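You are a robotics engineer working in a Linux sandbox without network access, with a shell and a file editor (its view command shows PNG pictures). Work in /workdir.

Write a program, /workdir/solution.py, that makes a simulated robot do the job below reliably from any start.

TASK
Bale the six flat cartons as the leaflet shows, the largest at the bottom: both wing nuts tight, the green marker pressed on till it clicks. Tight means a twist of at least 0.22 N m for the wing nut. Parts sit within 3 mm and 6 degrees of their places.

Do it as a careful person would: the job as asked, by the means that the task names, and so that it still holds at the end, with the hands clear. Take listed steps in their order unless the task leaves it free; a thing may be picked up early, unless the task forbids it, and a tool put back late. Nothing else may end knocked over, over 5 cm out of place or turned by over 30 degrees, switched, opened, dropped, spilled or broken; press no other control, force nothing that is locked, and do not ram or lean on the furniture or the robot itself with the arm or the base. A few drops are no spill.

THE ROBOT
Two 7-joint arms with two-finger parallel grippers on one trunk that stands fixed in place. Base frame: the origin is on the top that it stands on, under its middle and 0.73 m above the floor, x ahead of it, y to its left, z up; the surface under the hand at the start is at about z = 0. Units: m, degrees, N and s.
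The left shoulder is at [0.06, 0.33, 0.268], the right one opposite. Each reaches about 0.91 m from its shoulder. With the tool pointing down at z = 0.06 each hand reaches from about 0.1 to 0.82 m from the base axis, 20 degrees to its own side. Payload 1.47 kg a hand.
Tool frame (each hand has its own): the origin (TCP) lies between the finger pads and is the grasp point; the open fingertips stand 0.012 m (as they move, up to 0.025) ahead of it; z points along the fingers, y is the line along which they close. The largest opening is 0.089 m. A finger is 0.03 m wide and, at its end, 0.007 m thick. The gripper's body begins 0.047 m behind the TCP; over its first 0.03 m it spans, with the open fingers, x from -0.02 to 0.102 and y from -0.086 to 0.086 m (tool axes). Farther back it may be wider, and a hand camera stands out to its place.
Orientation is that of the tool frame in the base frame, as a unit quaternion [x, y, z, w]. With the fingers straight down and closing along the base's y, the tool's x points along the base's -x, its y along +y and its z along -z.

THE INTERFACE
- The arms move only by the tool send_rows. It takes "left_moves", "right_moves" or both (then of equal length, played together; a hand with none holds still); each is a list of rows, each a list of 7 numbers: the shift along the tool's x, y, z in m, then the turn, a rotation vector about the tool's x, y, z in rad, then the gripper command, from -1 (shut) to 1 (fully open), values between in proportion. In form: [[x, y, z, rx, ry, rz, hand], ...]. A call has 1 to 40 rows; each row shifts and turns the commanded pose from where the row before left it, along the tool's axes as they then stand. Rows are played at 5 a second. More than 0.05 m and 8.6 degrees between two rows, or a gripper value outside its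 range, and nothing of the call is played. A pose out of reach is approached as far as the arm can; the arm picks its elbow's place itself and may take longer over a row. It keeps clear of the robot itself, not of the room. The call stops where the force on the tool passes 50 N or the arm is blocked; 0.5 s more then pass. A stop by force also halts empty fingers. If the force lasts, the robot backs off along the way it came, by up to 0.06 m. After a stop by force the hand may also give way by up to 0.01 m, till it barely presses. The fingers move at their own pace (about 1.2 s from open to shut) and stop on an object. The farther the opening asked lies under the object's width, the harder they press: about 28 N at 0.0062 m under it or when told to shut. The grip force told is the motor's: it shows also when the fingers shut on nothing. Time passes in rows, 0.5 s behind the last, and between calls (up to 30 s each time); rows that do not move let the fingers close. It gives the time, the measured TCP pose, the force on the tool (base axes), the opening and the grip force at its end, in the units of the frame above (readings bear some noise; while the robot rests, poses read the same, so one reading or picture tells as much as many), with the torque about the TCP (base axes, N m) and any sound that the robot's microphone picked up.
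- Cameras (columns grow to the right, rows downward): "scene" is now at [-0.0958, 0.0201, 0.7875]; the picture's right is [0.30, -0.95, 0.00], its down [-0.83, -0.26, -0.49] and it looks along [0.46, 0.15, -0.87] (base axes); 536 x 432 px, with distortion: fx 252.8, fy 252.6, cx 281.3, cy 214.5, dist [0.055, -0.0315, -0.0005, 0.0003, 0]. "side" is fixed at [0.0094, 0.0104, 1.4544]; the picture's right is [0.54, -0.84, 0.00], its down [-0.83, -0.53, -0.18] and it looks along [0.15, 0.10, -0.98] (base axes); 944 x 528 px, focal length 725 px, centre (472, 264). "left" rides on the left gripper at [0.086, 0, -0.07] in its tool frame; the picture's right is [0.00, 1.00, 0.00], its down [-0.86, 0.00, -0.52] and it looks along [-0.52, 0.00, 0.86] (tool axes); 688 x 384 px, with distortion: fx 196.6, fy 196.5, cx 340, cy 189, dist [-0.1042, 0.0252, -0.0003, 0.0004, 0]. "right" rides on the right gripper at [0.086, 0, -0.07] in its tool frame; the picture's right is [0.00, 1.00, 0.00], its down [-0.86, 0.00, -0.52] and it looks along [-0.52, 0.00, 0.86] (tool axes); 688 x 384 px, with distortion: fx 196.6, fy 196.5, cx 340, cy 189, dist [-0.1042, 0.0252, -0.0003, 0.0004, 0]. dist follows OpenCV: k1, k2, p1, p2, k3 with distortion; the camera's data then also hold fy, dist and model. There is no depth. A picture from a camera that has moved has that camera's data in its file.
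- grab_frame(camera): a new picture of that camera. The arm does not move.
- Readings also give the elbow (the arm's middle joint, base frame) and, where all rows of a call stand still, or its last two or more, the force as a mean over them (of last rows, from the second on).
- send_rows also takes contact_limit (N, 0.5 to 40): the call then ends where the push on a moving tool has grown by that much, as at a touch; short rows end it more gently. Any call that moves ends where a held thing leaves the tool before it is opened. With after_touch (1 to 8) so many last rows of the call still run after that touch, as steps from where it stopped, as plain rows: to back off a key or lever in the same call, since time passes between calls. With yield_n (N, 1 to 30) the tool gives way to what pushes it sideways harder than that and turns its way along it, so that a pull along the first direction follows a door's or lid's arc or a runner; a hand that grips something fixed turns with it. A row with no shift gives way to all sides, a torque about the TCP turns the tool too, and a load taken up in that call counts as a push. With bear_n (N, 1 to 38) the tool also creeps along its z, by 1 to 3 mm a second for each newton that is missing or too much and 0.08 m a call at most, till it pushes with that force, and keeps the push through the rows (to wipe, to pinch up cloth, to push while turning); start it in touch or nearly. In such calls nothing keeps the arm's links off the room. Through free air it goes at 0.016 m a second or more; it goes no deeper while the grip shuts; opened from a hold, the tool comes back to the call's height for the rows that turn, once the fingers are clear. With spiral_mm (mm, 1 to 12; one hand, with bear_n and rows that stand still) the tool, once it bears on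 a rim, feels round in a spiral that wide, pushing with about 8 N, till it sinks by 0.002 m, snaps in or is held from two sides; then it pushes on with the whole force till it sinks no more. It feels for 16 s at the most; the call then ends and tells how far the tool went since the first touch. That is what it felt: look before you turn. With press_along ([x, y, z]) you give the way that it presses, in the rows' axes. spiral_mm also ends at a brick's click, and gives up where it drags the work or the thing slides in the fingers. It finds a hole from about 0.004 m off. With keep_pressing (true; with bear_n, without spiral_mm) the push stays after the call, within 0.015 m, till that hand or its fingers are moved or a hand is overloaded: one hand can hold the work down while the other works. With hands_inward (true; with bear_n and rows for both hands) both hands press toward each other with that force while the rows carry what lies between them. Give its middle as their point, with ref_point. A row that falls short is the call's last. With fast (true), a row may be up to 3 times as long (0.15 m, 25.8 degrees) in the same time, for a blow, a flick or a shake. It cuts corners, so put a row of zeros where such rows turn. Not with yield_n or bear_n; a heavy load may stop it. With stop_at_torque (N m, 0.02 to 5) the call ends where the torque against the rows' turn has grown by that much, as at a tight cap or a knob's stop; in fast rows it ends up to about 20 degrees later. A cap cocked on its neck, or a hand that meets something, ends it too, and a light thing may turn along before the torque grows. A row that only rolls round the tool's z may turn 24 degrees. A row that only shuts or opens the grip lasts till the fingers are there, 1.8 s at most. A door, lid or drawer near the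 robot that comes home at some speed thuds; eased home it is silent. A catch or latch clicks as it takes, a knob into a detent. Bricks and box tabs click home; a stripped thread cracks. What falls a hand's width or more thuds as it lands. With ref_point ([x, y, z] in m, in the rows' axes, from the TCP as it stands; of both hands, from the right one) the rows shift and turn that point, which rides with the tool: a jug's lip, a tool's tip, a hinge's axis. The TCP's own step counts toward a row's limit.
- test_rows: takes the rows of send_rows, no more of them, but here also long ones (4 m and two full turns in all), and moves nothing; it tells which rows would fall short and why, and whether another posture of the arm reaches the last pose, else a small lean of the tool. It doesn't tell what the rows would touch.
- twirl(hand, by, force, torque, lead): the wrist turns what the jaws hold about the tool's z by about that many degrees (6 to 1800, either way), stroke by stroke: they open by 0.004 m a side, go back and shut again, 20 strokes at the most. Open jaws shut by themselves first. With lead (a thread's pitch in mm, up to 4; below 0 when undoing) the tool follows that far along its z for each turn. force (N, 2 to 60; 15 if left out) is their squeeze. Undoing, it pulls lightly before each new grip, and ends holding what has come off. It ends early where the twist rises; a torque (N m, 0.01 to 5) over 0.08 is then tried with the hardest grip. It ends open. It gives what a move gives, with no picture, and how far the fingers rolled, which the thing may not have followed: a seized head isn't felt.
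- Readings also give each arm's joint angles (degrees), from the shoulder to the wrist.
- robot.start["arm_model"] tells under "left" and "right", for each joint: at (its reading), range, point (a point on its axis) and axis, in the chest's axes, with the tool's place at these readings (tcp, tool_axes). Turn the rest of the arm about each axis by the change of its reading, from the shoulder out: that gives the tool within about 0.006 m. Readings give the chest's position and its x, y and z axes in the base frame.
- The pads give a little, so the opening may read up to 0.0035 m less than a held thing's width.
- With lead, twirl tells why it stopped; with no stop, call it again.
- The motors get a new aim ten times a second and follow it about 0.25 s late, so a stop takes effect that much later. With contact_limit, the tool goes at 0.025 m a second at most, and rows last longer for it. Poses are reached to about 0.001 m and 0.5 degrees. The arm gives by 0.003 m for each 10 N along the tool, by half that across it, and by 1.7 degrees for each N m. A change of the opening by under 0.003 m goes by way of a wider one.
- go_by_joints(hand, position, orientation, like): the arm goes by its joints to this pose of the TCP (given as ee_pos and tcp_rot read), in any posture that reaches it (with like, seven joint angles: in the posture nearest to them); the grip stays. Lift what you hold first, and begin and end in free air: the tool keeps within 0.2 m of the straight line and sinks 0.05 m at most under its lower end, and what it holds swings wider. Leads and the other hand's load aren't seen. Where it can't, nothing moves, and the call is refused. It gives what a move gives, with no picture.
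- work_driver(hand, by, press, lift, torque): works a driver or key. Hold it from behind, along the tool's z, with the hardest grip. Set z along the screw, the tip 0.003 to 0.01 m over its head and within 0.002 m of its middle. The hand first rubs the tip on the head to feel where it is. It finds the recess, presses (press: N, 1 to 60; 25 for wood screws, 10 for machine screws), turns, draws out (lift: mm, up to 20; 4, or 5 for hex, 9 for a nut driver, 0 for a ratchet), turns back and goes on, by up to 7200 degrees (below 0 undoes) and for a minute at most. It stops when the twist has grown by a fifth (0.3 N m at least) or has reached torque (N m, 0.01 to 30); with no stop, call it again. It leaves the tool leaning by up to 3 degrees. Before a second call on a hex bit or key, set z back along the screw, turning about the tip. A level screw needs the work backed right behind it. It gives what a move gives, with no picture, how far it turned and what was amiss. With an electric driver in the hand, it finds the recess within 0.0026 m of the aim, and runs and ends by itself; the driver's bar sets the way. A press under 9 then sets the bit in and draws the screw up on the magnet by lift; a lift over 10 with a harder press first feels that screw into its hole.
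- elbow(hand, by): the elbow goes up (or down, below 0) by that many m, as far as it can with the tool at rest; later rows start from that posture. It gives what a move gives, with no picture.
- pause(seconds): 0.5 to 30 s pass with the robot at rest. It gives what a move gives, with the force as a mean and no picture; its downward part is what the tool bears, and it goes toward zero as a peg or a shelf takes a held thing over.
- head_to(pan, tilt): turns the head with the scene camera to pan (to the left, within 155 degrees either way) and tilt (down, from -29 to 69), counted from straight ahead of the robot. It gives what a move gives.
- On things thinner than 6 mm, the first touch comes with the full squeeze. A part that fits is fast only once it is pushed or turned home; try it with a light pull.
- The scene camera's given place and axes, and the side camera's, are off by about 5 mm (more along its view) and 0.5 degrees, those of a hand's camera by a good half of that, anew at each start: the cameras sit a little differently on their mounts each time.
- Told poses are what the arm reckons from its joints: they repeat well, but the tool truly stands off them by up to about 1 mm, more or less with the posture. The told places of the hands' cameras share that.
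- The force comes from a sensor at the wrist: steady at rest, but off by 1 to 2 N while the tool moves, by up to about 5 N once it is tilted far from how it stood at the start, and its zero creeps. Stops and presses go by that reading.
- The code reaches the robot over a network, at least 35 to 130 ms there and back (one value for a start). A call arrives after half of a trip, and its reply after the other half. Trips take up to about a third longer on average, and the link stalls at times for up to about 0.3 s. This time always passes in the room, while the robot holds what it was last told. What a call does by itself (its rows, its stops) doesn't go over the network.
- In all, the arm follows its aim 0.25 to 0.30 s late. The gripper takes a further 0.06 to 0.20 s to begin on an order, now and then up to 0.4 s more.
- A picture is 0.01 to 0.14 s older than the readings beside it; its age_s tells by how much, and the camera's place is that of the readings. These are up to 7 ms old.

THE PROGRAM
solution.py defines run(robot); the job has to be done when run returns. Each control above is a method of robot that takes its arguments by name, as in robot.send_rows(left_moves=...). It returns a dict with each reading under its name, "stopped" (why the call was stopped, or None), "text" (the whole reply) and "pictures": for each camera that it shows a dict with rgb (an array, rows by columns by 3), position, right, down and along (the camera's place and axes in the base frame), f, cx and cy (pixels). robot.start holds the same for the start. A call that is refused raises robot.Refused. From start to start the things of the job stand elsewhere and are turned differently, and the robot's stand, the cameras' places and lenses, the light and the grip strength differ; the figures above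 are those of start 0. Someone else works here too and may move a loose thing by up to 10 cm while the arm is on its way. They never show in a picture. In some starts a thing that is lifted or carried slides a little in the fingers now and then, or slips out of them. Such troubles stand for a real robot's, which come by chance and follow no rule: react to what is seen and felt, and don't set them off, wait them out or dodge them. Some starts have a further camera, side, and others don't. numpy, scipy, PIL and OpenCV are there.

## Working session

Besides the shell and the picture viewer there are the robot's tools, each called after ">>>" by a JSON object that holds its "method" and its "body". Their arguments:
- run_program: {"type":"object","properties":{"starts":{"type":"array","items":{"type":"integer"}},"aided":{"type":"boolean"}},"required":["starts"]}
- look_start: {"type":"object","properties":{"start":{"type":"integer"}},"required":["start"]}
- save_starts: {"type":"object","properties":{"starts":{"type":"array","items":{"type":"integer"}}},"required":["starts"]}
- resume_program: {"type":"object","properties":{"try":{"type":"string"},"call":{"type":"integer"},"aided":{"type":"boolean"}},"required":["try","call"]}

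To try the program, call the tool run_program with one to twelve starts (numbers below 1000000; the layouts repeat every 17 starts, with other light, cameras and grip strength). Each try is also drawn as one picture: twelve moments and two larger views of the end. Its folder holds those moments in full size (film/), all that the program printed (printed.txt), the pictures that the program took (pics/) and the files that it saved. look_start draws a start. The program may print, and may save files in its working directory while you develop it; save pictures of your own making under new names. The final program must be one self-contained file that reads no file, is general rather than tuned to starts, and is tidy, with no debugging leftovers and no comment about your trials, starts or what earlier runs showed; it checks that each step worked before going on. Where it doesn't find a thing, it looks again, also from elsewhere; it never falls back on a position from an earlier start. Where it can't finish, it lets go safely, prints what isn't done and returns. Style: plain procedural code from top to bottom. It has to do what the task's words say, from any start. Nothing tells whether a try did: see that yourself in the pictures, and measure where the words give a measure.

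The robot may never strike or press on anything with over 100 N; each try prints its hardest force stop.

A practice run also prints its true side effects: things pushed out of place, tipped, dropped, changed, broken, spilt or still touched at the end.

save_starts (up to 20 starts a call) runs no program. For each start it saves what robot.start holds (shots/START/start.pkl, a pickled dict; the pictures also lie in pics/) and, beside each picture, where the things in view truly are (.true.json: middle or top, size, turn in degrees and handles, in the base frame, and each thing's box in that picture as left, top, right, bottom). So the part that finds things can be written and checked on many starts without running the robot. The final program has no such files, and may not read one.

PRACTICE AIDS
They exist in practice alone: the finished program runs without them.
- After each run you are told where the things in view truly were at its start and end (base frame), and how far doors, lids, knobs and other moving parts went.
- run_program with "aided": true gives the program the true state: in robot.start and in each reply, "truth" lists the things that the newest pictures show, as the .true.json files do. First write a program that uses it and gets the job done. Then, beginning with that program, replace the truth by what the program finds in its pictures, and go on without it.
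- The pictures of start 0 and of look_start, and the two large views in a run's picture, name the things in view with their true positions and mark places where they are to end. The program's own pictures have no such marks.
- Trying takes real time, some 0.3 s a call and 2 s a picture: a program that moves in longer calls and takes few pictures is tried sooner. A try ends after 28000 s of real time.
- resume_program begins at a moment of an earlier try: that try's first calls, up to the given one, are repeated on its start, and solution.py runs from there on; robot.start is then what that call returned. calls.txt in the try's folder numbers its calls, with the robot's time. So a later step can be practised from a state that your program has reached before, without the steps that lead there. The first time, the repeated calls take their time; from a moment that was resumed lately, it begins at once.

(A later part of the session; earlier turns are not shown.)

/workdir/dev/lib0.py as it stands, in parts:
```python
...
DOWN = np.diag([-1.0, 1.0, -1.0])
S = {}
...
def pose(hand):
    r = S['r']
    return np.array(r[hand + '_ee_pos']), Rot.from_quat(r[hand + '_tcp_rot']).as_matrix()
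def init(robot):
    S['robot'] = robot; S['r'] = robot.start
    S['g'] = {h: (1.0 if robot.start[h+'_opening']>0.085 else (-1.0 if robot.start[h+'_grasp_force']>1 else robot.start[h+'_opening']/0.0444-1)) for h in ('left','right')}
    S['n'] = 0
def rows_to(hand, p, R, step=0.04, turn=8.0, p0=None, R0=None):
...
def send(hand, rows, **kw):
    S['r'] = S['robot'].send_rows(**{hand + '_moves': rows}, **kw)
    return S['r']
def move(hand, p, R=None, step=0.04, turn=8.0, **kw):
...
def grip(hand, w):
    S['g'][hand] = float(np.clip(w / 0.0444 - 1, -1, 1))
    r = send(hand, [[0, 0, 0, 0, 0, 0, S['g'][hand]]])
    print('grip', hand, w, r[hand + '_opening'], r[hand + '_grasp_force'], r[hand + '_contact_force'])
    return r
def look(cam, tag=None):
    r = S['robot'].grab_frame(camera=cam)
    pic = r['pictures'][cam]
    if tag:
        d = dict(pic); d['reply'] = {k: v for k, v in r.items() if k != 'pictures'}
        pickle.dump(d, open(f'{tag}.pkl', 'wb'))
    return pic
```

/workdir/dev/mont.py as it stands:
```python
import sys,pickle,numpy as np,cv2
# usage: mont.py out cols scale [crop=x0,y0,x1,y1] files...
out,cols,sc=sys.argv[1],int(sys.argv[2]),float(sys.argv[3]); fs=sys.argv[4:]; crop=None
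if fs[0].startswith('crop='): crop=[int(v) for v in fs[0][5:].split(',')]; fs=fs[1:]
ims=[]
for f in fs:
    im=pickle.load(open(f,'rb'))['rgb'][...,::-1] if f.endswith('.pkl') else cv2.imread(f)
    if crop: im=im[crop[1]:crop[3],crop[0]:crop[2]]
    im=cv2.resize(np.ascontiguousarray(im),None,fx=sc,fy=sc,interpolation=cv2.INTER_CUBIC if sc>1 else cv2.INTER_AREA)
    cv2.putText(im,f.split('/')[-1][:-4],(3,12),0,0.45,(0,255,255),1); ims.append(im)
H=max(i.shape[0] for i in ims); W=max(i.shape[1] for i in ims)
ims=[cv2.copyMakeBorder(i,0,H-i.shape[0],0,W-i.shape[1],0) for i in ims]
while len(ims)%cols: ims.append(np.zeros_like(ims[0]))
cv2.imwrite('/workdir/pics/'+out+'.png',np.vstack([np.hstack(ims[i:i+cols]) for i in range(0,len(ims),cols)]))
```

View /workdir/pics/m.png

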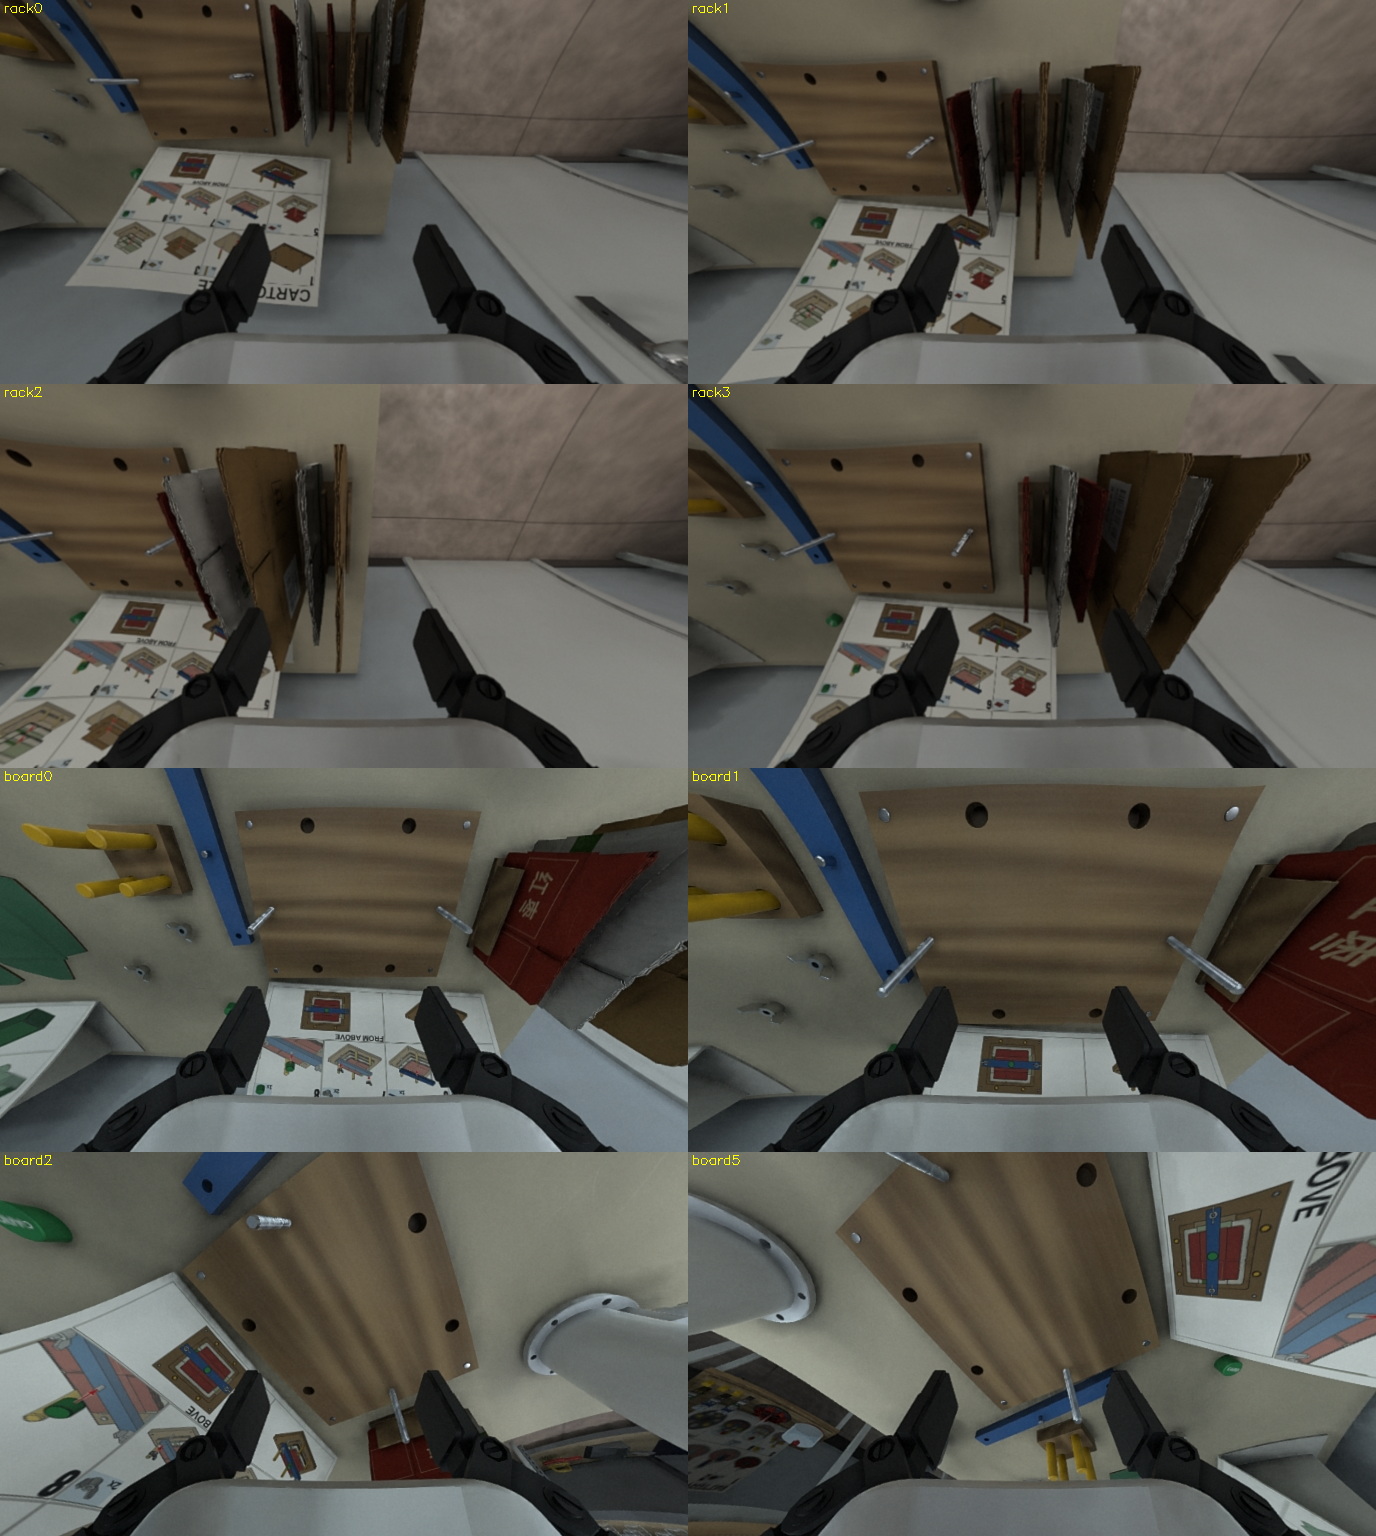

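View /workdir/pics/m2.png

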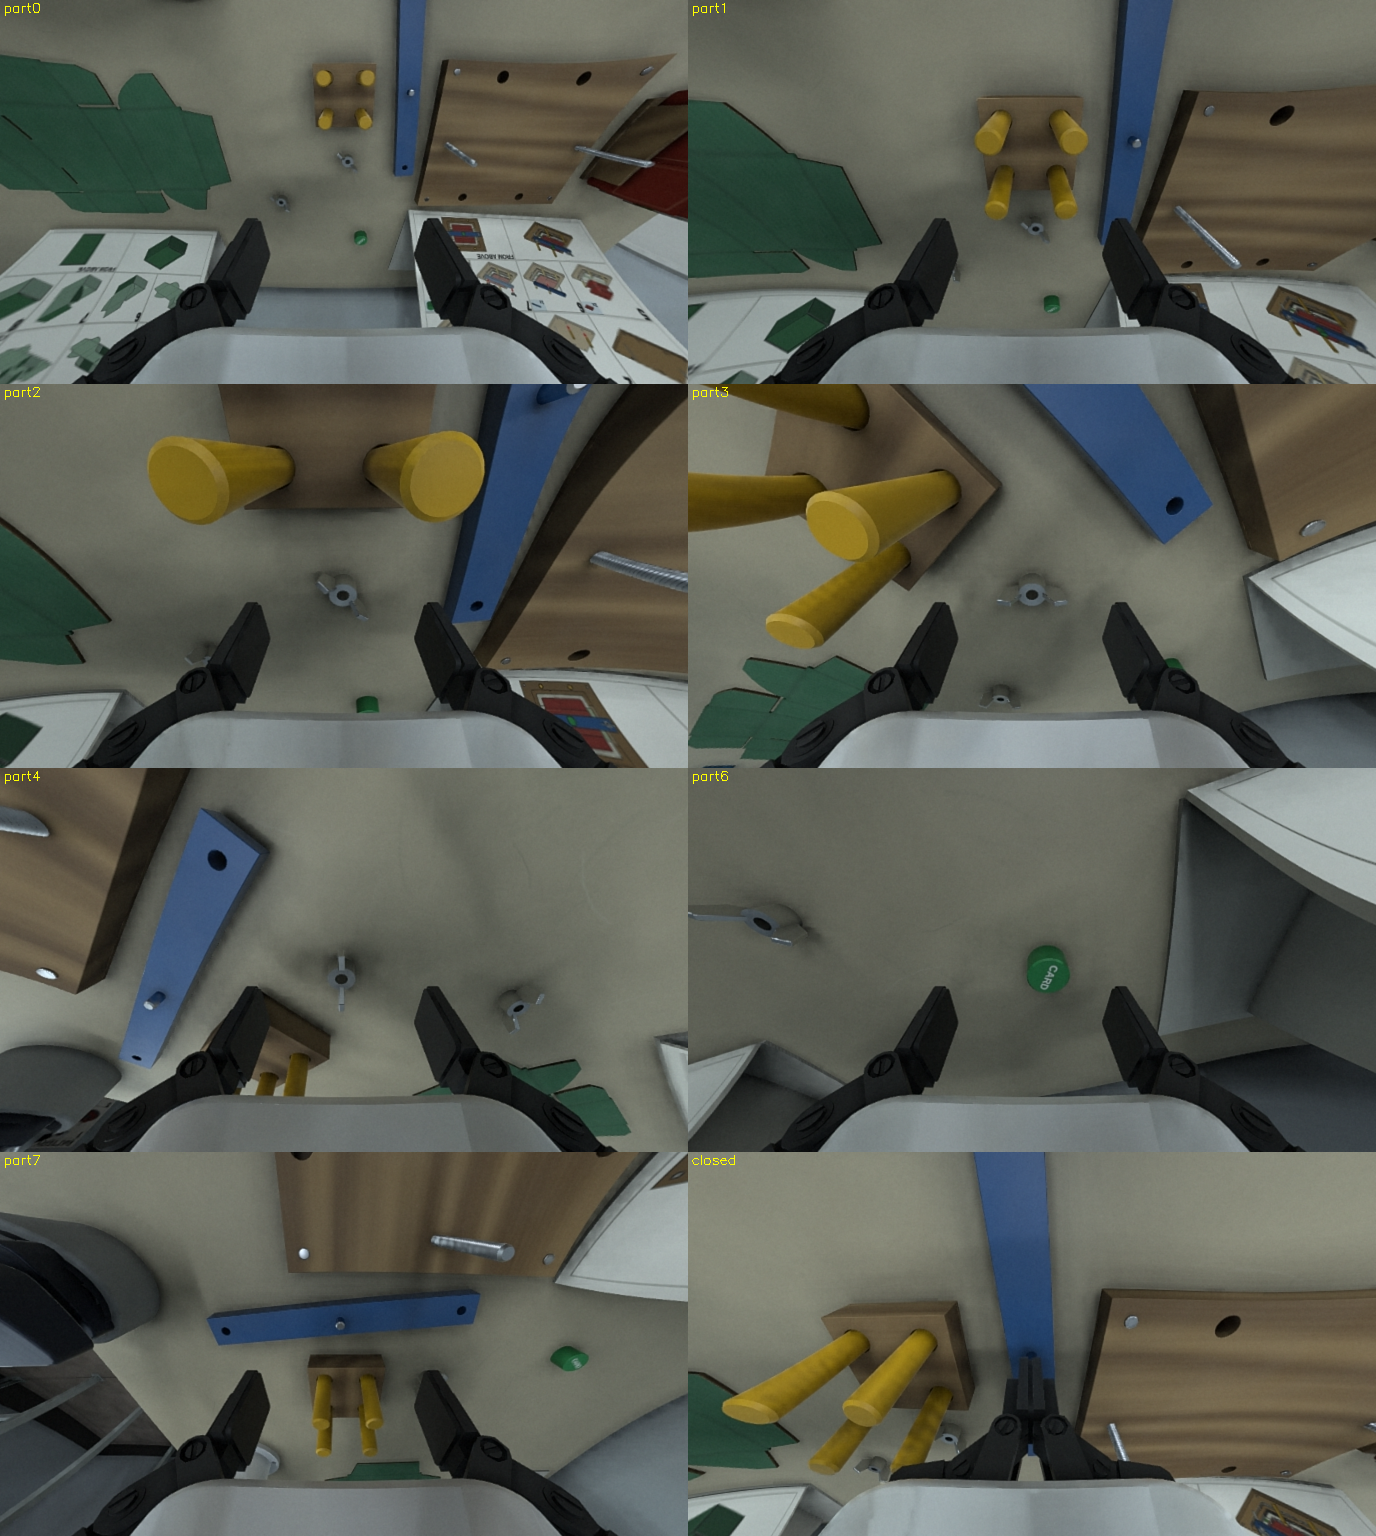

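```bash
cd /workdir; cat > dev/geo.py <<'EOF'
import numpy as np, cv2, pickle
from scipy.spatial.transform import Rotation as Rot
from scipy.optimize import least_squares
np.set_printoptions(precision=4, suppress=True, linewidth=200)
def load(f): return pickle.load(open(f,'rb'))
def cam(p):
    R=np.array([p['right'],p['down'],p['along']],float).T
    return np.array(p['position'],float),R
def proj(p,X,c=None,R=None):
    if c is None: c,R=cam(p)
    q=(np.asarray(X,float)-c)@R
    x,y=q[...,0]/q[...,2],q[...,1]/q[...,2]
    k1,k2,p1,p2,k3=p.get('dist',[0]*5)
    r2=x*x+y*y; g=1+k1*r2+k2*r2*r2+k3*r2**3
    return np.stack([p['f']*(x*g+2*p1*x*y+p2*(r2+2*x*x))+p['cx'],p.get('fy',p['f'])*(y*g+p1*(r2+2*y*y)+2*p2*x*y)+p['cy']],-1)
def ray(p,uv):
    uv=np.asarray(uv,float); xd=(uv[...,0]-p['cx'])/p['f']; yd=(uv[...,1]-p['cy'])/p.get('fy',p['f'])
    k1,k2,p1,p2,k3=p.get('dist',[0]*5); x,y=xd.copy(),yd.copy()
    for _ in range(40):
        r2=x*x+y*y; g=1+k1*r2+k2*r2*r2
        x=(xd-2*p1*x*y-p2*(r2+2*x*x))/g; y=(yd-p1*(r2+2*y*y)-2*p2*x*y)/g
    return np.stack([x,y,np.ones_like(x)],-1)@cam(p)[1].T
def onplane(p,uv,z):
    d=ray(p,uv); c=cam(p)[0]; return c+d*((z-c[2])/d[...,2])[...,None]
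def ortho(p,x0,x1,y0,y1,z,res=0.0005):
    xs=np.arange(x1,x0,-res); ys=np.arange(y1,y0,-res)
    X=np.stack([*np.meshgrid(xs,ys,indexing='ij'),np.full((len(xs),len(ys)),z)],-1)
    uv=proj(p,X).astype(np.float32)
    return cv2.remap(p['rgb'],uv[...,0],uv[...,1],cv2.INTER_CUBIC),xs,ys
def toolcam(p,hand):
    r=p['reply']
def tri(ps,uvs):
    A=np.zeros((3,3));b=np.zeros(3)
    for p,uv in zip(ps,uvs):
        d=ray(p,uv); d/=np.linalg.norm(d); M=np.eye(3)-np.outer(d,d); A+=M; b+=M@cam(p)[0]
    X=np.linalg.solve(A,b); return X,[ (proj(p,X)-uv).round(1).tolist() for p,uv in zip(ps,uvs)]
EOF
cat > dev/a1.py <<'EOF'
from geo import *
ps=[load(f'../runs/003_start0/board{i}.pkl') for i in range(8)]
print({k:v for k,v in ps[0].items() if k!='rgb'})
ims=[ortho(p,0.17,0.46,-0.03,0.31,0.018,0.001)[0] for p in ps]
cv2.imwrite('../pics/m.png',np.vstack([np.hstack(ims[:4]),np.hstack(ims[4:])])[...,::-1])
EOF
cd dev; python3 a1.py
```

```text
{'position': array([0.2274, 0.1309, 0.2888]), 'right': array([0.0013, 1.    , 0.0001]), 'down': array([ 0.8569, -0.0011,  0.5155]), 'along': array([ 0.5155, -0.0006, -0.8569]), 'f': 196.6, 'cx': 340.0, 'cy': 189.0, 'fy': 196.5, 'dist': array([-0.1042,  0.0252, -0.0003,  0.0004,  0.    ]), 'model': 'radial', 'age_s': 0.033, 'reply': {'stopped': None, 'text': 'taken', 'taken': ''}}
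```

View /workdir/pics/m.png

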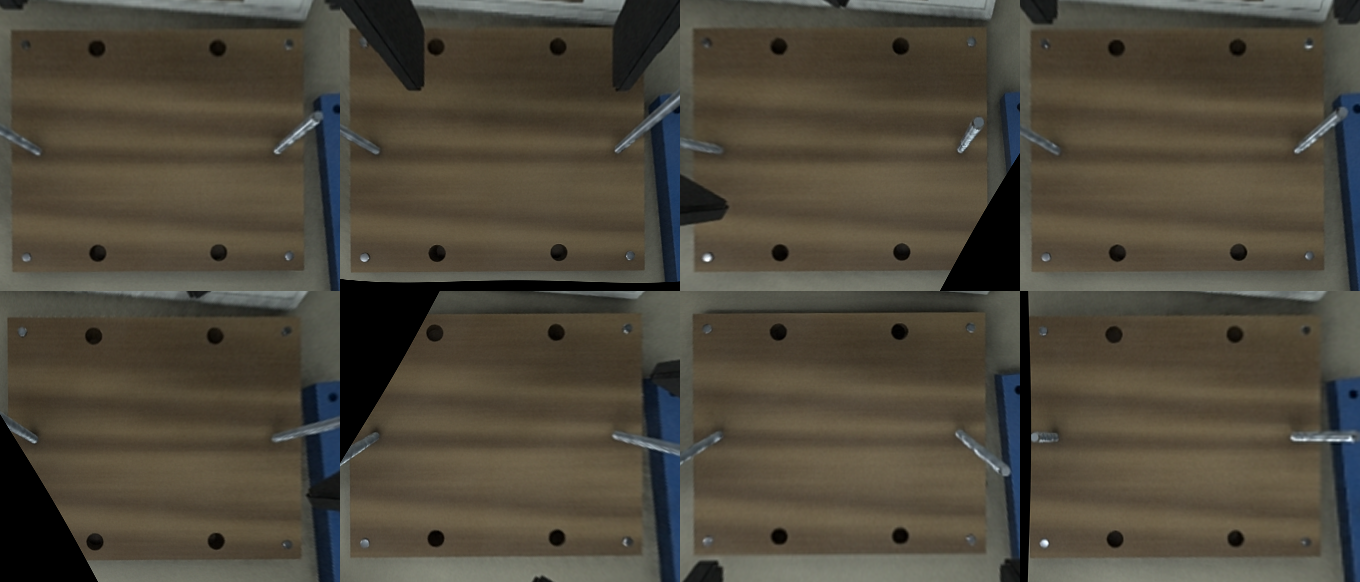

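```bash
cd /workdir/dev; cat > a2.py <<'EOF'
from geo import *
from scipy.ndimage import map_coordinates, gaussian_filter1d
ps=[load(f'../runs/003_start0/board{i}.pkl') for i in range(8)]
def rim(p,c,z,r0):
    g=p['rgb'][...,0].astype(float)
    a=np.linspace(0,2*np.pi,48,endpoint=False); rs=np.arange(r0-0.004,r0+0.004,0.0001)
    c=np.array(c,float)
    for it in range(4):
        X=np.stack([c[0]+np.outer(np.cos(a),rs),c[1]+np.outer(np.sin(a),rs),np.full((48,len(rs)),z)],-1)
        uv=proj(p,X); v=map_coordinates(g,[uv[...,1],uv[...,0]],order=3,mode='nearest')
        d=gaussian_filter1d(v,3,axis=1,order=1); r=rs[d.argmax(1)]
        A=np.c_[np.cos(a),np.sin(a),np.ones(48)]; w=np.ones(48)
        for k in range(4):
            s=np.linalg.lstsq(A*w[:,None],r*w,rcond=None)[0]; e=r-A@s; w=1/np.sqrt(1+(e/0.0003)**2)
        c=c+s[:2]
    return c,s[2],np.median(abs(e))
obs=[]
H=[(1,1),(1,-1),(-1,1),(-1,-1)]
for i,p in enumerate(ps):
    for j,(a,b) in enumerate(H):
        c,r,e=rim(p,(0.313+a*0.102,0.153+b*0.06),0.018,0.0085)
        uv=proj(p,[*c,0.018])
        if e<0.0004 and 0.007<r<0.0095: obs.append((i,j,uv))
        print(i,j,(c*1000).round(1),round(r*1000,2),round(e*1000,2),uv.round(0))
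def res(x,show=False):
    out=[]
    for i,j,uv in obs:
        c,R=cam(ps[i]); c2=c+R@x[:3]; R2=R@Rot.from_rotvec(x[3:6]).as_matrix()
        X=np.array([x[6],x[7],x[8]])+Rot.from_euler('z',x[9]).apply([H[j][0]*x[10],H[j][1]*x[11],0])
        out+=list(proj(ps[i],X,c2,R2)-uv)
    return np.array(out)
s=least_squares(res,[0,0,0,0,0,0,.313,.153,.018,0,.102,.06],x_scale=0.001)
print(s.x*1000, np.degrees(s.x[3:6]), s.fun.std()); print(np.sqrt(np.diag(np.linalg.inv(s.jac.T@s.jac)))*s.fun.std()*1000)
print(s.fun.reshape(-1,2).round(2).T)
np.save('cal0.npy',s.x)
EOF
python3 a2.py
```

```text
0 0 [411.9 213.5] 8.13 0.15 [389. 200.]
0 1 [412.4  92.7] 8.09 0.12 [317. 200.]
0 2 [207.2 212.6] 8.4 0.1 [408.  58.]
0 3 [207.9  91.7] 8.32 0.09 [307.  57.]
1 0 [413.5 214.4] 8.3 0.1 [407. 245.]
1 1 [413.7  92.5] 8.31 0.11 [310. 246.]
1 2 [207.1 213.3] 8.49 0.09 [451.  48.]
1 3 [208.   91.6] 8.49 0.02 [288.  47.]
2 0 [414.1 211.6] 8.11 0.11 [308. 238.]
2 1 [414.3  89.8] 8.39 0.09 [248. 173.]
2 2 [207.8 210.4] 8.33 0.1 [452. 173.]
2 3 [208.5  88.7] 8.5 0.09 [417.  71.]
3 0 [412.5 213.9] 8.11 0.1 [392. 206.]
3 1 [412.9  92.7] 8.24 0.14 [316. 207.]
3 2 [207.4 213. ] 8.4 0.1 [414.  56.]
3 3 [208.2  91.8] 8.44 0.1 [304.  55.]
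4 0 [415.4 216.8] 8.44 0.06 [462. 143.]
4 1 [415.6  95.3] 8.16 0.13 [394. 219.]
4 2 [209.6 215.5] 8.48 0.08 [284.  24.]
4 3 [210.3  94.3] 8.37 0.07 [241. 145.]
5 0 [418.4 215.7] 8.48 0.05 [398.  23.]
5 1 [419.1  94.2] 8.31 0.1 [441. 144.]
5 2 [212.9 214.5] 8.31 0.09 [222. 143.]
5 3 [213.6  93.4] 8.1 0.1 [289. 218.]
6 0 [419.5 212.1] 8.37 0.07 [269.  58.]
6 1 [420.   90.7] 8.33 0.08 [378.  56.]
6 2 [214.9 211.1] 8.13 0.07 [291. 207.]
6 3 [215.6  90.1] 8.12 0.11 [366. 207.]
7 0 [416.8 216.5] 8.41 0.1 [413.  76.]
7 1 [417.1  95.6] 8.2 0.11 [402. 157.]
7 2 [212.2 215.4] 8.31 0.09 [265.  77.]
7 3 [212.8  94.8] 8.05 0.06 [278. 158.]
[  1.2876   4.7194   0.8184  -0.8363 -13.2704  19.9686 314.1395 151.6868  23.251  -18.8477 101.0573  59.6938] [-0.0479 -0.7603  1.1441] 0.15034996583613178
[ 2.446   4.3347  7.0538  0.6668 15.4162 25.3215  0.6158  0.0517  8.2422 29.6055  0.1791  0.1094]
[[ 0.25  0.22  0.25  0.2   0.02  0.16  0.15 -0.04 -0.08 -0.14 -0.38 -0.33  0.03  0.13 -0.03  0.01 -0.17  0.06 -0.01 -0.01  0.08  0.03 -0.02  0.08  0.04 -0.27  0.13  0.04 -0.15  0.07 -0.11 -0.02]
 [ 0.07  0.11  0.08  0.07 -0.02  0.17  0.13 -0.24 -0.43 -0.2  -0.12 -0.05 -0.11 -0.06 -0.07 -0.22  0.2   0.21  0.01  0.19 -0.01  0.04 -0.06  0.1   0.11  0.03  0.16  0.25 -0.07 -0.07 -0.14  0.  ]]
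```

```bash
cd /workdir; cat > dev/e3.py <<'EOF'
def tr(name=None):
    r = S['robot'].grab_frame(camera='side')
    t = r['truth']; t = t['things'] if isinstance(t, dict) else t
    for x in t:
        if name and name in x['name']: print('   T', x['name'], x['centre'], x['yaw'], x['tilt'])
def st(tag):
    r = S['r']; print(tag, r['right_ee_pos'], r['right_tcp_rot'], r['right_contact_force'], r['right_moment'], r['stopped'], r['clock'])
def run(robot):
    init(robot)
    B = np.array([0.3145, 0.1515])
    move('left', [0.315, 0.50, 0.36], DOWN)
    move('right', [0.269, -0.111, 0.13], DOWN); st('a')
    g = S['g']['right']
    for k in range(2): send('right', [[0, 0, 0, 0, 0, 0, g]]); st('zero')
    for k in range(4): send('right', [[0.0003, 0, 0, 0, 0, 0, g]]); st('+0.3')
    for k in range(4): send('right', [[-0.0003, 0, 0, 0, 0, 0, g]]); st('-0.3')
    for k in range(3): move('right', [0.269, -0.111, 0.13], DOWN)
    for n, (src, d) in enumerate([((0.269, -0.111), (0.101, 0.06)), ((0.269, -0.159), (0.101, -0.06)), ((0.221, -0.111), (-0.101, 0.06)), ((0.221, -0.159), (-0.101, -0.06))]):
        S['g']['right'] = 0.035 / 0.0444 - 1
        move('right', [*src, 0.13], DOWN)
        move('right', [*src, 0.078], DOWN)
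        grip('right', 0)
        move('right', [*src, 0.18], DOWN)
        h = B + d
        move('right', [*h, 0.18], DOWN)
        move('right', [*h, 0.102], DOWN)
        move('right', [*h, 0.102], DOWN)
        look('right', f'post{n}')
        r = move('right', [*h, 0.07], DOWN, step=0.004, contact_limit=8)
        print(r['text'].split('clock')[0])
        if pose('right')[0][2] > 0.085:
            r = send('right', [[0, 0, 0, 0, 0, 0, -1]] * 5, bear_n=10, spiral_mm=4); print(r['text'].split('clock')[0]); st('spiral')
        grip('right', 0.035)
        move('right', [*h, 0.18], DOWN)
    move('right', [0.3, -0.2, 0.3], DOWN)
    tr('post')
EOF
cat dev/lib0.py dev/e3.py > solution.py
```

```text
(no output)
```

>>> {"method": "run_program", "body": {"starts": [0], "aided": true}}

```text
start 0: the program ran to its end; ended at 111 s after 63 calls; force stops 0; side effects: none; picture: runs/004_start0/film.png
truly, at the start (base frame, m): guide post middle [0.221, -0.111, 0.043], turned 90.0 degrees; guide post middle [0.269, -0.111, 0.043], turned 90.0 degrees; guide post middle [0.221, -0.159, 0.043], turned 90.0 degrees; guide post middle [0.269, -0.159, 0.043], turned 90.0 degrees; large flat carton middle [0.315, 0.522, 0.098], turned 0.0 degrees; large flat carton middle [0.315, 0.454, 0.098], turned 0.0 degrees; medium flat carton middle [0.315, 0.492, 0.086], turned 0.0 degrees; medium flat carton middle [0.315, 0.39, 0.086], turned 0.0 degrees; small flat carton middle [0.315, 0.424, 0.073], turned 0.0 degrees; small flat carton middle [0.315, 0.356, 0.073], turned 0.0 degrees; press bar middle [0.239, -0.042, 0.014], turned 5.0 degrees; wing nut middle [0.348, -0.128, 0.012], turned -134.0 degrees; wing nut middle [0.431, -0.255,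 0.012], turned -138.0 degrees; bale marker middle [0.528, -0.097, 0.009], turned -40.0 degrees; leaflet middle [0.569, 0.198, 0.133], turned -95.0 degrees
truly, at the end (base frame, m): guide post middle [0.184, 0.21, 0.023], turned 87.0 degrees; guide post middle [0.416, 0.211, 0.043], turned 99.0 degrees; guide post middle [0.184, 0.09, 0.024], turned 85.0 degrees; guide post middle [0.416, 0.091, 0.043], turned 100.0 degrees; large flat carton middle [0.315, 0.522, 0.098], turned 0.0 degrees; large flat carton middle [0.315, 0.454, 0.098], turned 0.0 degrees; medium flat carton middle [0.315, 0.492, 0.086], turned 0.0 degrees; medium flat carton middle [0.315, 0.39, 0.086], turned 0.0 degrees; small flat carton middle [0.315, 0.424, 0.073], turned 0.0 degrees; small flat carton middle [0.315, 0.356, 0.073], turned 0.0 degrees; press bar middle [0.239, -0.042, 0.014], turned 5.0 degrees; wing nut middle [0.348, -0.128, 0.012], turned -134.0 degrees; wing nut middle [0.431, -0.255, 0.012], turned -138.0 degrees; bale marker middle [0.528, -0.097, 0.009], turned -40.0 degrees; green return box lid flap middle [0.33, -0.375, 0.002], turned to -0.0 degrees (shut 90.0, open 0.0); green return box lid middle [0.33, -0.455, 0.002], turned to -0.0 degrees (shut 90.0, open 0.0)
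truly, parts that move: green return box lid flap turns from 90 (shut) to 0 (open) degrees: -0 at the start, -0 to -0 on the way, -0 at the end; green return box left lid wing turns from 90 (shut) to 0 (open) degrees: 0 at the start, 0 to 0 on the way, 0 at the end; green return box lid turns from 90 (shut) to 0 (open) degrees: -0 at the start, -0 to -0 on the way, -0 at the end
, -0.1, 0.2] J [55.7, 28.0, 20.9, 103.9, -12.6, 50.4, -97.8] stopped in row 5 (right hand): the force on the tool changed by as much as was asked; the commanded pose now lies on the row's line, as far along as the tool got t 56.7


spiral [0.2186, 0.2128, 0.0946] [0.009, 1.0, 0.003, -0.002] [-2.2, -1.2, 6.6] [-0.1, 0.12, 0.0] None 73.9
grip right 0.035 0.0343 0.0 [-0.1, 0.2, -0.1]
move right [0.2135 0.2115 0.18  ] err mm [ 0.7 -2.  -3.5] deg [ 0.11 -0.11  0.  ] F [0.0, 0.4, -0.1] J [53.1, 21.5, 24.3, 99.7, -10.1, 60.8, -99.2] None t 76.7
move right [ 0.221 -0.159  0.13 ] err mm [ 2.1 -0.4  2. ] deg [-0.23 -0.34  0.  ] F [0.0, 0.3, -0.1] J [40.3, -43.6, 7.0, 169.3, 5.5, 54.2, -137.9] None t 79.5
move right [ 0.221 -0.159  0.078] err mm [-1.  -0.4 -0.2] deg [-0.46  0.23  0.11] F [0.0, 0.2, 0.1] J [41.1, -33.3, 7.6, 173.9, 6.4, 39.8, -137.4] None t 80.5
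grip right 0 0.0161 27.9 [-0.4, 0.1, 0.0]
move right [ 0.221 -0.159  0.18 ] err mm [-0.2 -0.2 -0.8] deg [0. 0. 0.] F [0.0, 0.3, -0.7] J [41.2, -48.6, 5.2, 163.6, 4.3, 64.9, -137.2] None t 83.1
move right [0.2135 0.0915 0.18  ] err mm [0.3 1.2 1.3] deg [0.34 0.   0.23] F [0.1, 0.3, -0.4] J [46.5, -0.9, 23.3, 126.1, 0.6, 54.5, -110.7] None t 85.3
move right [0.2135 0.0915 0.102 ] err mm [ 0.  -0.6  0.8] deg [ 0.   -0.23  0.11] F [0.1, 0.3, -0.5] J [46.8, 7.1, 23.4, 131.6, -4.6, 41.8, -106.7] None t 86.3
move right [0.2135 0.0915 0.102 ] err mm [-0.1 -1.  -1.1] deg [-0.11  0.23 -0.46] F [0.0, 0.2, -0.6] J [46.6, 7.5, 23.4, 131.4, -4.1, 42.0, -106.7] None t 87.1
move right [0.2135 0.0915 0.07  ] err mm [ 0.2 -0.2 25.5] deg [-0.11  0.23 -0.46] F [-0.2, 0.2, 0.5] J [46.6, 8.3, 23.4, 131.6, -4.7, 41.1, -106.2] stopped in row 4 (right hand): the force on the tool changed by as much as was asked; the commanded pose now lies on the row's line, as far along as the tool got t 88.5


spiral [0.216, 0.0886, 0.0936] [-0.001, 1.0, 0.003, 0.004] [1.8, 1.5, 5.8] [0.03, -0.16, 0.0] None 105.7
grip right 0.035 0.0343 0.1 [-0.1, 0.4, 0.1]
move right [0.2135 0.0915 0.18  ] err mm [-1.8 -1.2 -3.9] deg [-0.46  0.34  0.11] F [0.0, 0.2, -0.1] J [44.6, -0.5, 25.5, 126.3, 0.4, 54.6, -110.3] None t 108.7
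move right [ 0.3 -0.2  0.3] err mm [-1.  -0.6 -0.6] deg [-0.23  0.11  0.  ] F [-0.1, 0.2, 0.0] J [33.6, -41.4, -3.6, 140.1, -2.5, 81.4, -148.7] None t 111.3
   T guide post [0.184, 0.21, 0.023] 87.0 115
   T guide post [0.416, 0.211, 0.043] 99.0 0
   T guide post [0.184, 0.09, 0.024] 85.0 115
   T guide post [0.416, 0.091, 0.043] 100.0 0
```

```bash
cd /workdir; R=runs/004_start0; head -52 $R/printed.txt | grep -v '^$' | sed -e 's/J \[[^]]*\]//' | cut -c1-170; python3 dev/mont.py m 4 2 crop=240,120,440,300 $R/post{0,1,2,3}.pkl
```

```text
move left [0.315 0.5   0.36 ] err mm [ 1.1 -1.1 -0.5] deg [-0.11  0.11  0.11] F [-0.1, 0.1, 0.3]  None t 2.4
move right [ 0.269 -0.111  0.13 ] err mm [-0.4 -1.3  0.4] deg [-0.11 -0.23  0.23] F [-0.2, 0.0, -0.2]  None t 4.5
a [0.2686, -0.1123, 0.1304] [-0.002, 1.0, -0.001, 0.002] [-0.2, 0.0, -0.2] [-0.01, -0.03, 0.0] None 4.5
zero [0.2686, -0.1121, 0.1307] [-0.002, 1.0, 0.0, 0.002] [0.0, 0.2, 0.0] [-0.03, 0.0, 0.0] None 5.3
zero [0.2686, -0.1121, 0.1307] [-0.002, 1.0, -0.001, 0.002] [-0.1, 0.1, 0.0] [-0.03, -0.01, 0.0] None 6.1
+0.3 [0.2686, -0.1121, 0.1307] [-0.002, 1.0, 0.0, 0.002] [-0.2, 0.1, 0.0] [-0.01, -0.02, 0.01] None 6.9
+0.3 [0.2682, -0.1109, 0.1305] [-0.003, 1.0, -0.001, 0.002] [-0.1, 0.1, 0.2] [-0.01, -0.01, 0.0] None 7.7
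+0.3 [0.2683, -0.111, 0.1305] [-0.002, 1.0, 0.0, 0.002] [-0.1, -0.1, 0.1] [0.01, -0.02, 0.0] None 8.5
+0.3 [0.2672, -0.1112, 0.1305] [-0.003, 1.0, -0.001, 0.002] [-0.1, -0.1, 0.0] [0.0, -0.01, 0.0] None 9.3
-0.3 [0.2672, -0.1113, 0.1305] [-0.002, 1.0, -0.001, 0.002] [0.1, 0.1, 0.0] [-0.01, 0.01, 0.0] None 10.1
-0.3 [0.2684, -0.1111, 0.1305] [-0.002, 1.0, 0.0, 0.002] [0.0, 0.2, 0.1] [-0.03, -0.01, -0.01] None 11.0
-0.3 [0.2683, -0.111, 0.1305] [-0.002, 1.0, 0.0, 0.002] [-0.1, 0.1, 0.0] [-0.01, -0.02, -0.01] None 11.8
-0.3 [0.2683, -0.111, 0.1305] [-0.002, 1.0, 0.0, 0.002] [-0.1, 0.1, -0.2] [-0.01, -0.01, -0.01] None 12.6
move right [ 0.269 -0.111  0.13 ] err mm [ 0.5 -0.6 -0.7] deg [-0.23  0.34 -0.34] F [-0.2, -0.2, 0.1]  None t 13.4
move right [ 0.269 -0.111  0.13 ] err mm [0.1 0.6 0.2] deg [-0.11 -0.23  0.34] F [0.1, 0.0, -0.1]  None t 14.2
move right [ 0.269 -0.111  0.13 ] err mm [0.1 0.4 0.1] deg [ 0.34 -0.11 -0.34] F [0.0, 0.3, -0.1]  None t 15.0
move right [ 0.269 -0.111  0.13 ] err mm [-0.6 -1.3  0.2] deg [-0.11  0.34  0.  ] F [-0.1, 0.2, 0.0]  None t 16.4
move right [ 0.269 -0.111  0.078] err mm [ 0.2  0.7 -0.1] deg [-0.23  0.11  0.  ] F [-0.1, 0.1, -0.1]  None t 17.4
grip right 0 0.0161 27.6 [0.0, 0.2, 0.1]
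move right [ 0.269 -0.111  0.18 ] err mm [-0.5 -0.1  1. ] deg [ 0.23 -0.34 -0.11] F [0.0, 0.2, 0.1]  None t 20.0
move right [0.4155 0.2115 0.18  ] err mm [-1.1  0.2 -1.4] deg [ 0.    0.11 -0.11] F [0.2, 0.1, -0.4]  None t 22.5
move right [0.4155 0.2115 0.102 ] err mm [ 0.5 -0.1  0.7] deg [-0.11 -0.11  0.34] F [-0.2, 0.1, -0.6]  None t 23.6
move right [0.4155 0.2115 0.102 ] err mm [ 0.5  0.1 -0.5] deg [-0.23 -0.11 -0.11] F [-0.1, 0.1, -0.5]  None t 24.4
move right [0.4155 0.2115 0.07  ] err mm [ 0.2 -0.3  8.8] deg [ 0.23  0.11 -0.11] F [0.2, -0.4, 0.5]  stopped in row 8 (right hand): the force on the tool changed by as m
grip right 0.035 0.0343 0.1 [0.0, 0.2, 0.0]
move right [0.4155 0.2115 0.18  ] err mm [0.1 0.2 1. ] deg [ 0.23  0.11 -0.11] F [-0.1, 0.2, 0.1]  None t 29.4
move right [ 0.269 -0.159  0.13 ] err mm [ 0.7 -0.8  0.2] deg [ 0.11 -0.23  0.  ] F [0.0, 0.1, -0.2]  None t 32.2
move right [ 0.269 -0.159  0.078] err mm [0.2 0.1 0.6] deg [-0.34  0.34  0.46] F [0.1, 0.3, -0.1]  None t 33.3
grip right 0 0.0161 27.8 [0.0, 0.0, 0.0]
move right [ 0.269 -0.159  0.18 ] err mm [-0.7 -0.6  0. ] deg [-0.11 -0.23  0.46] F [0.0, 0.1, -0.7]  None t 35.9
move right [0.4155 0.0915 0.18  ] err mm [1.8 0.4 0.3] deg [ 0.   -0.23 -0.11] F [-0.1, 0.0, -0.5]  None t 38.1
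move right [0.4155 0.0915 0.102 ] err mm [-0.8  0.   0.8] deg [ 0.11  0.11 -0.11] F [-0.5, -0.1, -0.3]  None t 39.1
move right [0.4155 0.0915 0.102 ] err mm [ 0.1 -0.3 -1.3] deg [ 0.11  0.11 -0.11] F [-0.1, 0.1, -0.6]  None t 39.9
move right [0.4155 0.0915 0.07  ] err mm [0.2 0.1 9.5] deg [ 0.11  0.11 -0.11] F [0.3, 0.0, 0.2]  stopped in row 8 (right hand): the force on the tool changed by as much 
grip right 0.035 0.0343 0.1 [0.0, 0.3, 0.0]
move right [0.4155 0.0915 0.18  ] err mm [-0.7 -0.4  0. ] deg [-0.34  0.11  0.34] F [-0.2, 0.2, -0.1]  None t 44.9
move right [ 0.221 -0.111  0.13 ] err mm [ 0.2  0.8 -1.3] deg [ 0.23 -0.11 -0.23] F [-0.1, 0.1, 0.0]  None t 47.2
move right [ 0.221 -0.111  0.078] err mm [-0.2 -0.1  0.3] deg [-0.11  0.23 -0.11] F [-0.3, 0.2, -0.1]  None t 48.2
grip right 0 0.0161 28.0 [0.0, 0.1, -0.1]
move right [ 0.221 -0.111  0.18 ] err mm [-0.6 -0.5  0.3] deg [ 0.23 -0.11  0.34] F [0.0, 0.0, -0.8]  None t 50.9
move right [0.2135 0.2115 0.18  ] err mm [ 1.6  1.  -2.2] deg [-0.34  0.   -0.11] F [0.1, 0.0, -0.3]  None t 53.3
move right [0.2135 0.2115 0.102 ] err mm [-0.5  0.3  0.7] deg [ 0.   -0.11 -0.23] F [0.1, 0.1, -0.3]  None t 54.3
move right [0.2135 0.2115 0.102 ] err mm [0.1 0.1 0.5] deg [-0.11  0.    0.34] F [0.0, 0.1, -0.5]  None t 55.1
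move right [0.2135 0.2115 0.07  ] err mm [ 0.4  0.5 26.2] deg [-0.11  0.    0.34] F [0.0, -0.1, 0.2]  stopped in row 5 (right hand): the force on the tool changed by as m
spiral [0.2186, 0.2128, 0.0946] [0.009, 1.0, 0.003, -0.002] [-2.2, -1.2, 6.6] [-0.1, 0.12, 0.0] None 73.9
grip right 0.035 0.0343 0.0 [-0.1, 0.2, -0.1]
move right [0.2135 0.2115 0.18  ] err mm [ 0.7 -2.  -3.5] deg [ 0.11 -0.11  0.  ] F [0.0, 0.4, -0.1]  None t 76.7
move right [ 0.221 -0.159  0.13 ] err mm [ 2.1 -0.4  2. ] deg [-0.23 -0.34  0.  ] F [0.0, 0.3, -0.1]  None t 79.5
```

View /workdir/pics/m.png

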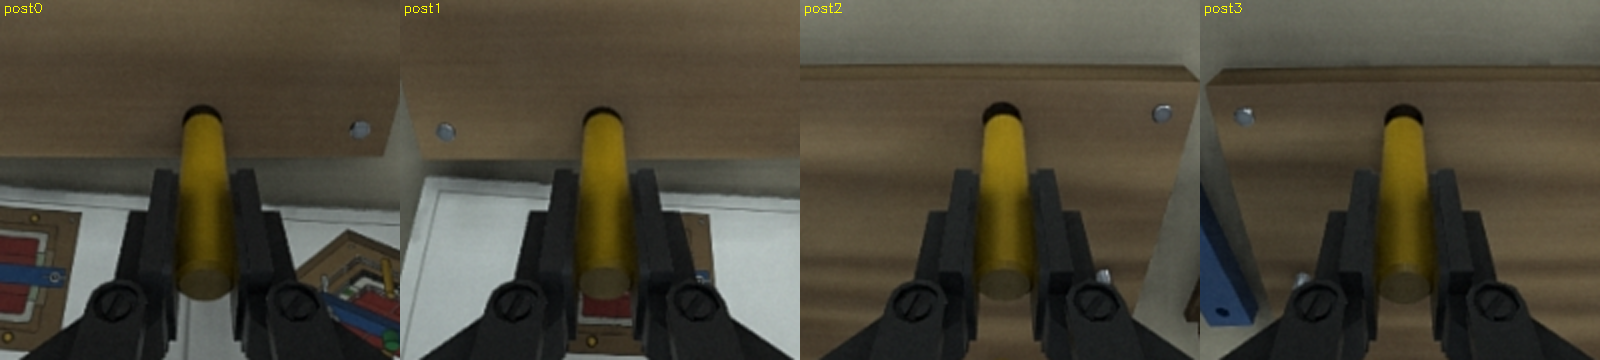

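```bash
cd /workdir; cat > dev/e4.py <<'EOF'
def run(robot):
    init(robot)
    C = list(pose('right'))
    def go(p, tag, step=0.04, R=DOWN, extra=0, **kw):
        rows = rows_to('right', p, R, step, 8, C[0], C[1]) + [[0,0,0,0,0,0,1.0]]*extra
        r = send('right', rows, **kw); C[0] = np.array(p, float); C[1] = R
        q, Q = pose('right')
        print(tag, ((q - p) * 1000).round(1), np.degrees(Rot.from_matrix(Q @ R.T).as_rotvec()).round(1), r['clock'])
    P = np.array([0.3, -0.15, 0.25]); z = np.array([0, 0, 1.0]); x = np.array([1.0, 0, 0])
    for k in range(3):
        go(P + 0.05 * z, 'up50'); go(P, 'dn50')
    for k in range(3):
        go(P + 0.01 * z, 'up10'); go(P, 'dn10')
    for k in range(1, 7): go(P + 0.001 * k * x, 'x1')
    for k in range(1, 7): go(P + (0.006 - 0.0002 * k) * x, 'x-.2')
    go(P, 'back')
    for k in range(1, 7): go(P - 0.005 * k * z, 'cl5', step=0.002, contact_limit=5)
    for k in range(1, 7): go(P - 0.03 * z + 0.0005 * k * x, 'clx.5', step=0.002, contact_limit=5)
    for k in range(1, 4): go(P + 0.01 * k * z, 'slow10', step=0.001)
    for k in range(1, 4): go(P + 0.01 * k * x, 'extra', extra=4)
EOF
cat dev/lib0.py dev/e4.py > solution.py
```

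```text
(no output)
```

>>> {"method": "run_program", "body": {"starts": [0], "aided": true}}

```text
start 0: the program crashed; ended at 34 s after 38 calls; force stops 0; side effects: none; picture: runs/005_start0/film.png
truly, at the start (base frame, m): guide post middle [0.221, -0.111, 0.043], turned 90.0 degrees; guide post middle [0.269, -0.111, 0.043], turned 90.0 degrees; guide post middle [0.221, -0.159, 0.043], turned 90.0 degrees; guide post middle [0.269, -0.159, 0.043], turned 90.0 degrees; large flat carton middle [0.315, 0.522, 0.098], turned 0.0 degrees; large flat carton middle [0.315, 0.454, 0.098], turned 0.0 degrees; medium flat carton middle [0.315, 0.492, 0.086], turned 0.0 degrees; medium flat carton middle [0.315, 0.39, 0.086], turned 0.0 degrees; small flat carton middle [0.315, 0.424, 0.073], turned 0.0 degrees; small flat carton middle [0.315, 0.356, 0.073], turned 0.0 degrees; press bar middle [0.239, -0.042, 0.014], turned 5.0 degrees; wing nut middle [0.348, -0.128, 0.012], turned -134.0 degrees; wing nut middle [0.431, -0.255, 0.012], turned -138.0 degrees; bale marker middle [0.528, -0.097, 0.009], turned -40.0 degrees; leaflet middle [0.569, 0.198, 0.133], turned -95.0 degrees
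truly, at the end (base frame, m): guide post middle [0.221, -0.111, 0.043], turned 90.0 degrees; guide post middle [0.269, -0.111, 0.043], turned 90.0 degrees; guide post middle [0.221, -0.159, 0.043], turned 90.0 degrees; guide post middle [0.269, -0.159, 0.043], turned 90.0 degrees; large flat carton middle [0.315, 0.522, 0.098], turned 0.0 degrees; large flat carton middle [0.315, 0.454, 0.098], turned 0.0 degrees; medium flat carton middle [0.315, 0.492, 0.086], turned 0.0 degrees; medium flat carton middle [0.315, 0.39, 0.086], turned 0.0 degrees; small flat carton middle [0.315, 0.424, 0.073], turned 0.0 degrees; small flat carton middle [0.315, 0.356, 0.073], turned 0.0 degrees; press bar middle [0.239, -0.042, 0.014], turned 5.0 degrees; wing nut middle [0.348, -0.128, 0.012], turned -134.0 degrees; wing nut middle [0.431, -0.255, 0.012], turned -138.0 degrees; bale marker middle [0.528, -0.097, 0.009], turned -40.0 degrees; green return box lid flap middle [0.33, -0.375, 0.002], turned to -0.0 degrees (shut 90.0, open 0.0); leaflet middle [0.569, 0.198, 0.133], turned -95.0 degrees
truly, parts that move: green return box lid flap turns from 90 (shut) to 0 (open) degrees: -0 at the start, -0 to -0 on the way, -0 at the end
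0.2] [-0.2 -0.2  0.2] 2.4
up50 [-0.1 -0.4  0. ] [-0.1  0.   0.2] 3.5
dn50 [ 0.   0.2 -0.3] [-0.2  0.1  0.2] 4.5
up50 [-0.8 -0.3  0. ] [-0.1  0.   0.2] 5.5
dn50 [ 0.   0.4 -0.4] [-0.2  0.1  0.2] 6.5
up10 [-0.5  0.  -0.2] [-0.1  0.   0.2] 7.3
dn10 [-0.1  0.3 -0.2] [-0.2  0.1  0.2] 8.1
up10 [-0.3  0.1  0. ] [-0.1  0.   0.2] 8.9
dn10 [-0.5  0.1 -0.2] [-0.2  0.1  0.2] 9.8
up10 [-0.4 -0.2 -0.3] [-0.1  0.   0.2] 10.6
dn10 [-0.4  0.  -0.5] [-0.2  0.1  0.2] 11.4
x1 [-0.2  0.4 -0.4] [-0.1  0.1  0.2] 12.2
x1 [-0.2 -0.5 -0.5] [-0.1  0.1  0.2] 13.0
x1 [-0.2 -0.1 -0.7] [-0.1  0.1  0.2] 13.8
x1 [-0.2  0.2 -0.6] [-0.1  0.1  0.2] 14.7
x1 [ 0.2 -0.4 -0.5] [-0.1  0.1  0.2] 15.5
x1 [ 0.1  0.1 -0.6] [-0.1  0.1  0.2] 16.3
x-.2 [ 0.3  0.1 -0.6] [-0.1  0.1  0.2] 17.1
x-.2 [-0.5 -0.2 -0.5] [-0.1  0.1  0.2] 17.9
x-.2 [-0.3 -0.2 -0.5] [-0.1  0.1  0.2] 18.7
x-.2 [ 0.  -0.2 -0.5] [-0.1  0.1  0.2] 19.5
x-.2 [ 0.1 -0.2 -0.5] [-0.1  0.1  0.2] 20.4
x-.2 [ 0.4 -0.2 -0.5] [-0.1  0.1  0.2] 21.2
back [-0.4  0.1 -0.6] [-0.1  0.   0.2] 22.0
cl5 [-0.5  0.  -0.3] [-0.1  0.1  0.2] 23.2
cl5 [-0.2  0.1 -0.9] [-0.1  0.1  0.2] 24.4
cl5 [-0.4  0.3 -0.2] [-0.1  0.1  0.2] 25.6
cl5 [-0.5  0.2 -0.9] [-0.1  0.1  0.2] 26.8
cl5 [ 0.   0.5 -0.6] [-0.1  0.1  0.2] 28.0
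cl5 [-0.4  0.1 -0.4] [-0.1  0.1  0.2] 29.3
clx.5 [-0.8 -0.1 -0.3] [-0.1  0.1  0.2] 30.1
clx.5 [-0.2  0.2 -0.5] [-0.1  0.1  0.2] 30.9
clx.5 [-0.9  0.2 -0.5] [-0.1  0.1  0.2] 31.7
clx.5 [-0.1 -0.3 -0.4] [-0.1  0.1  0.2] 32.5
clx.5 [-0.7 -0.5 -0.6] [-0.1  0.1  0.2] 33.3
clx.5 [-0.3  0.  -0.8] [-0.1  0.1  0.2] 34.1
Traceback (most recent call last):
  File "solution.py", line 67, in run
    for k in range(1, 4): go(P + 0.01 * k * z, 'slow10', step=0.001)
                          ~~^^^^^^^^^^^^^^^^^^^^^^^^^^^^^^^^^^^^^^^^
  File "solution.py", line 54, in go
    r = send('right', rows, **kw); C[0] = np.array(p, float); C[1] = R
  File "solution.py", line 26, in send
    S['r'] = S['robot'].send_rows(**{hand + '_moves': rows}, **kw)
             ~~~~~~~~~~~~~~~~~~~~^^^^^^^^^^^^^^^^^^^^^^^^^^^^^^^^^
Refused: the rows must be a list of 1 to 40 entries
```

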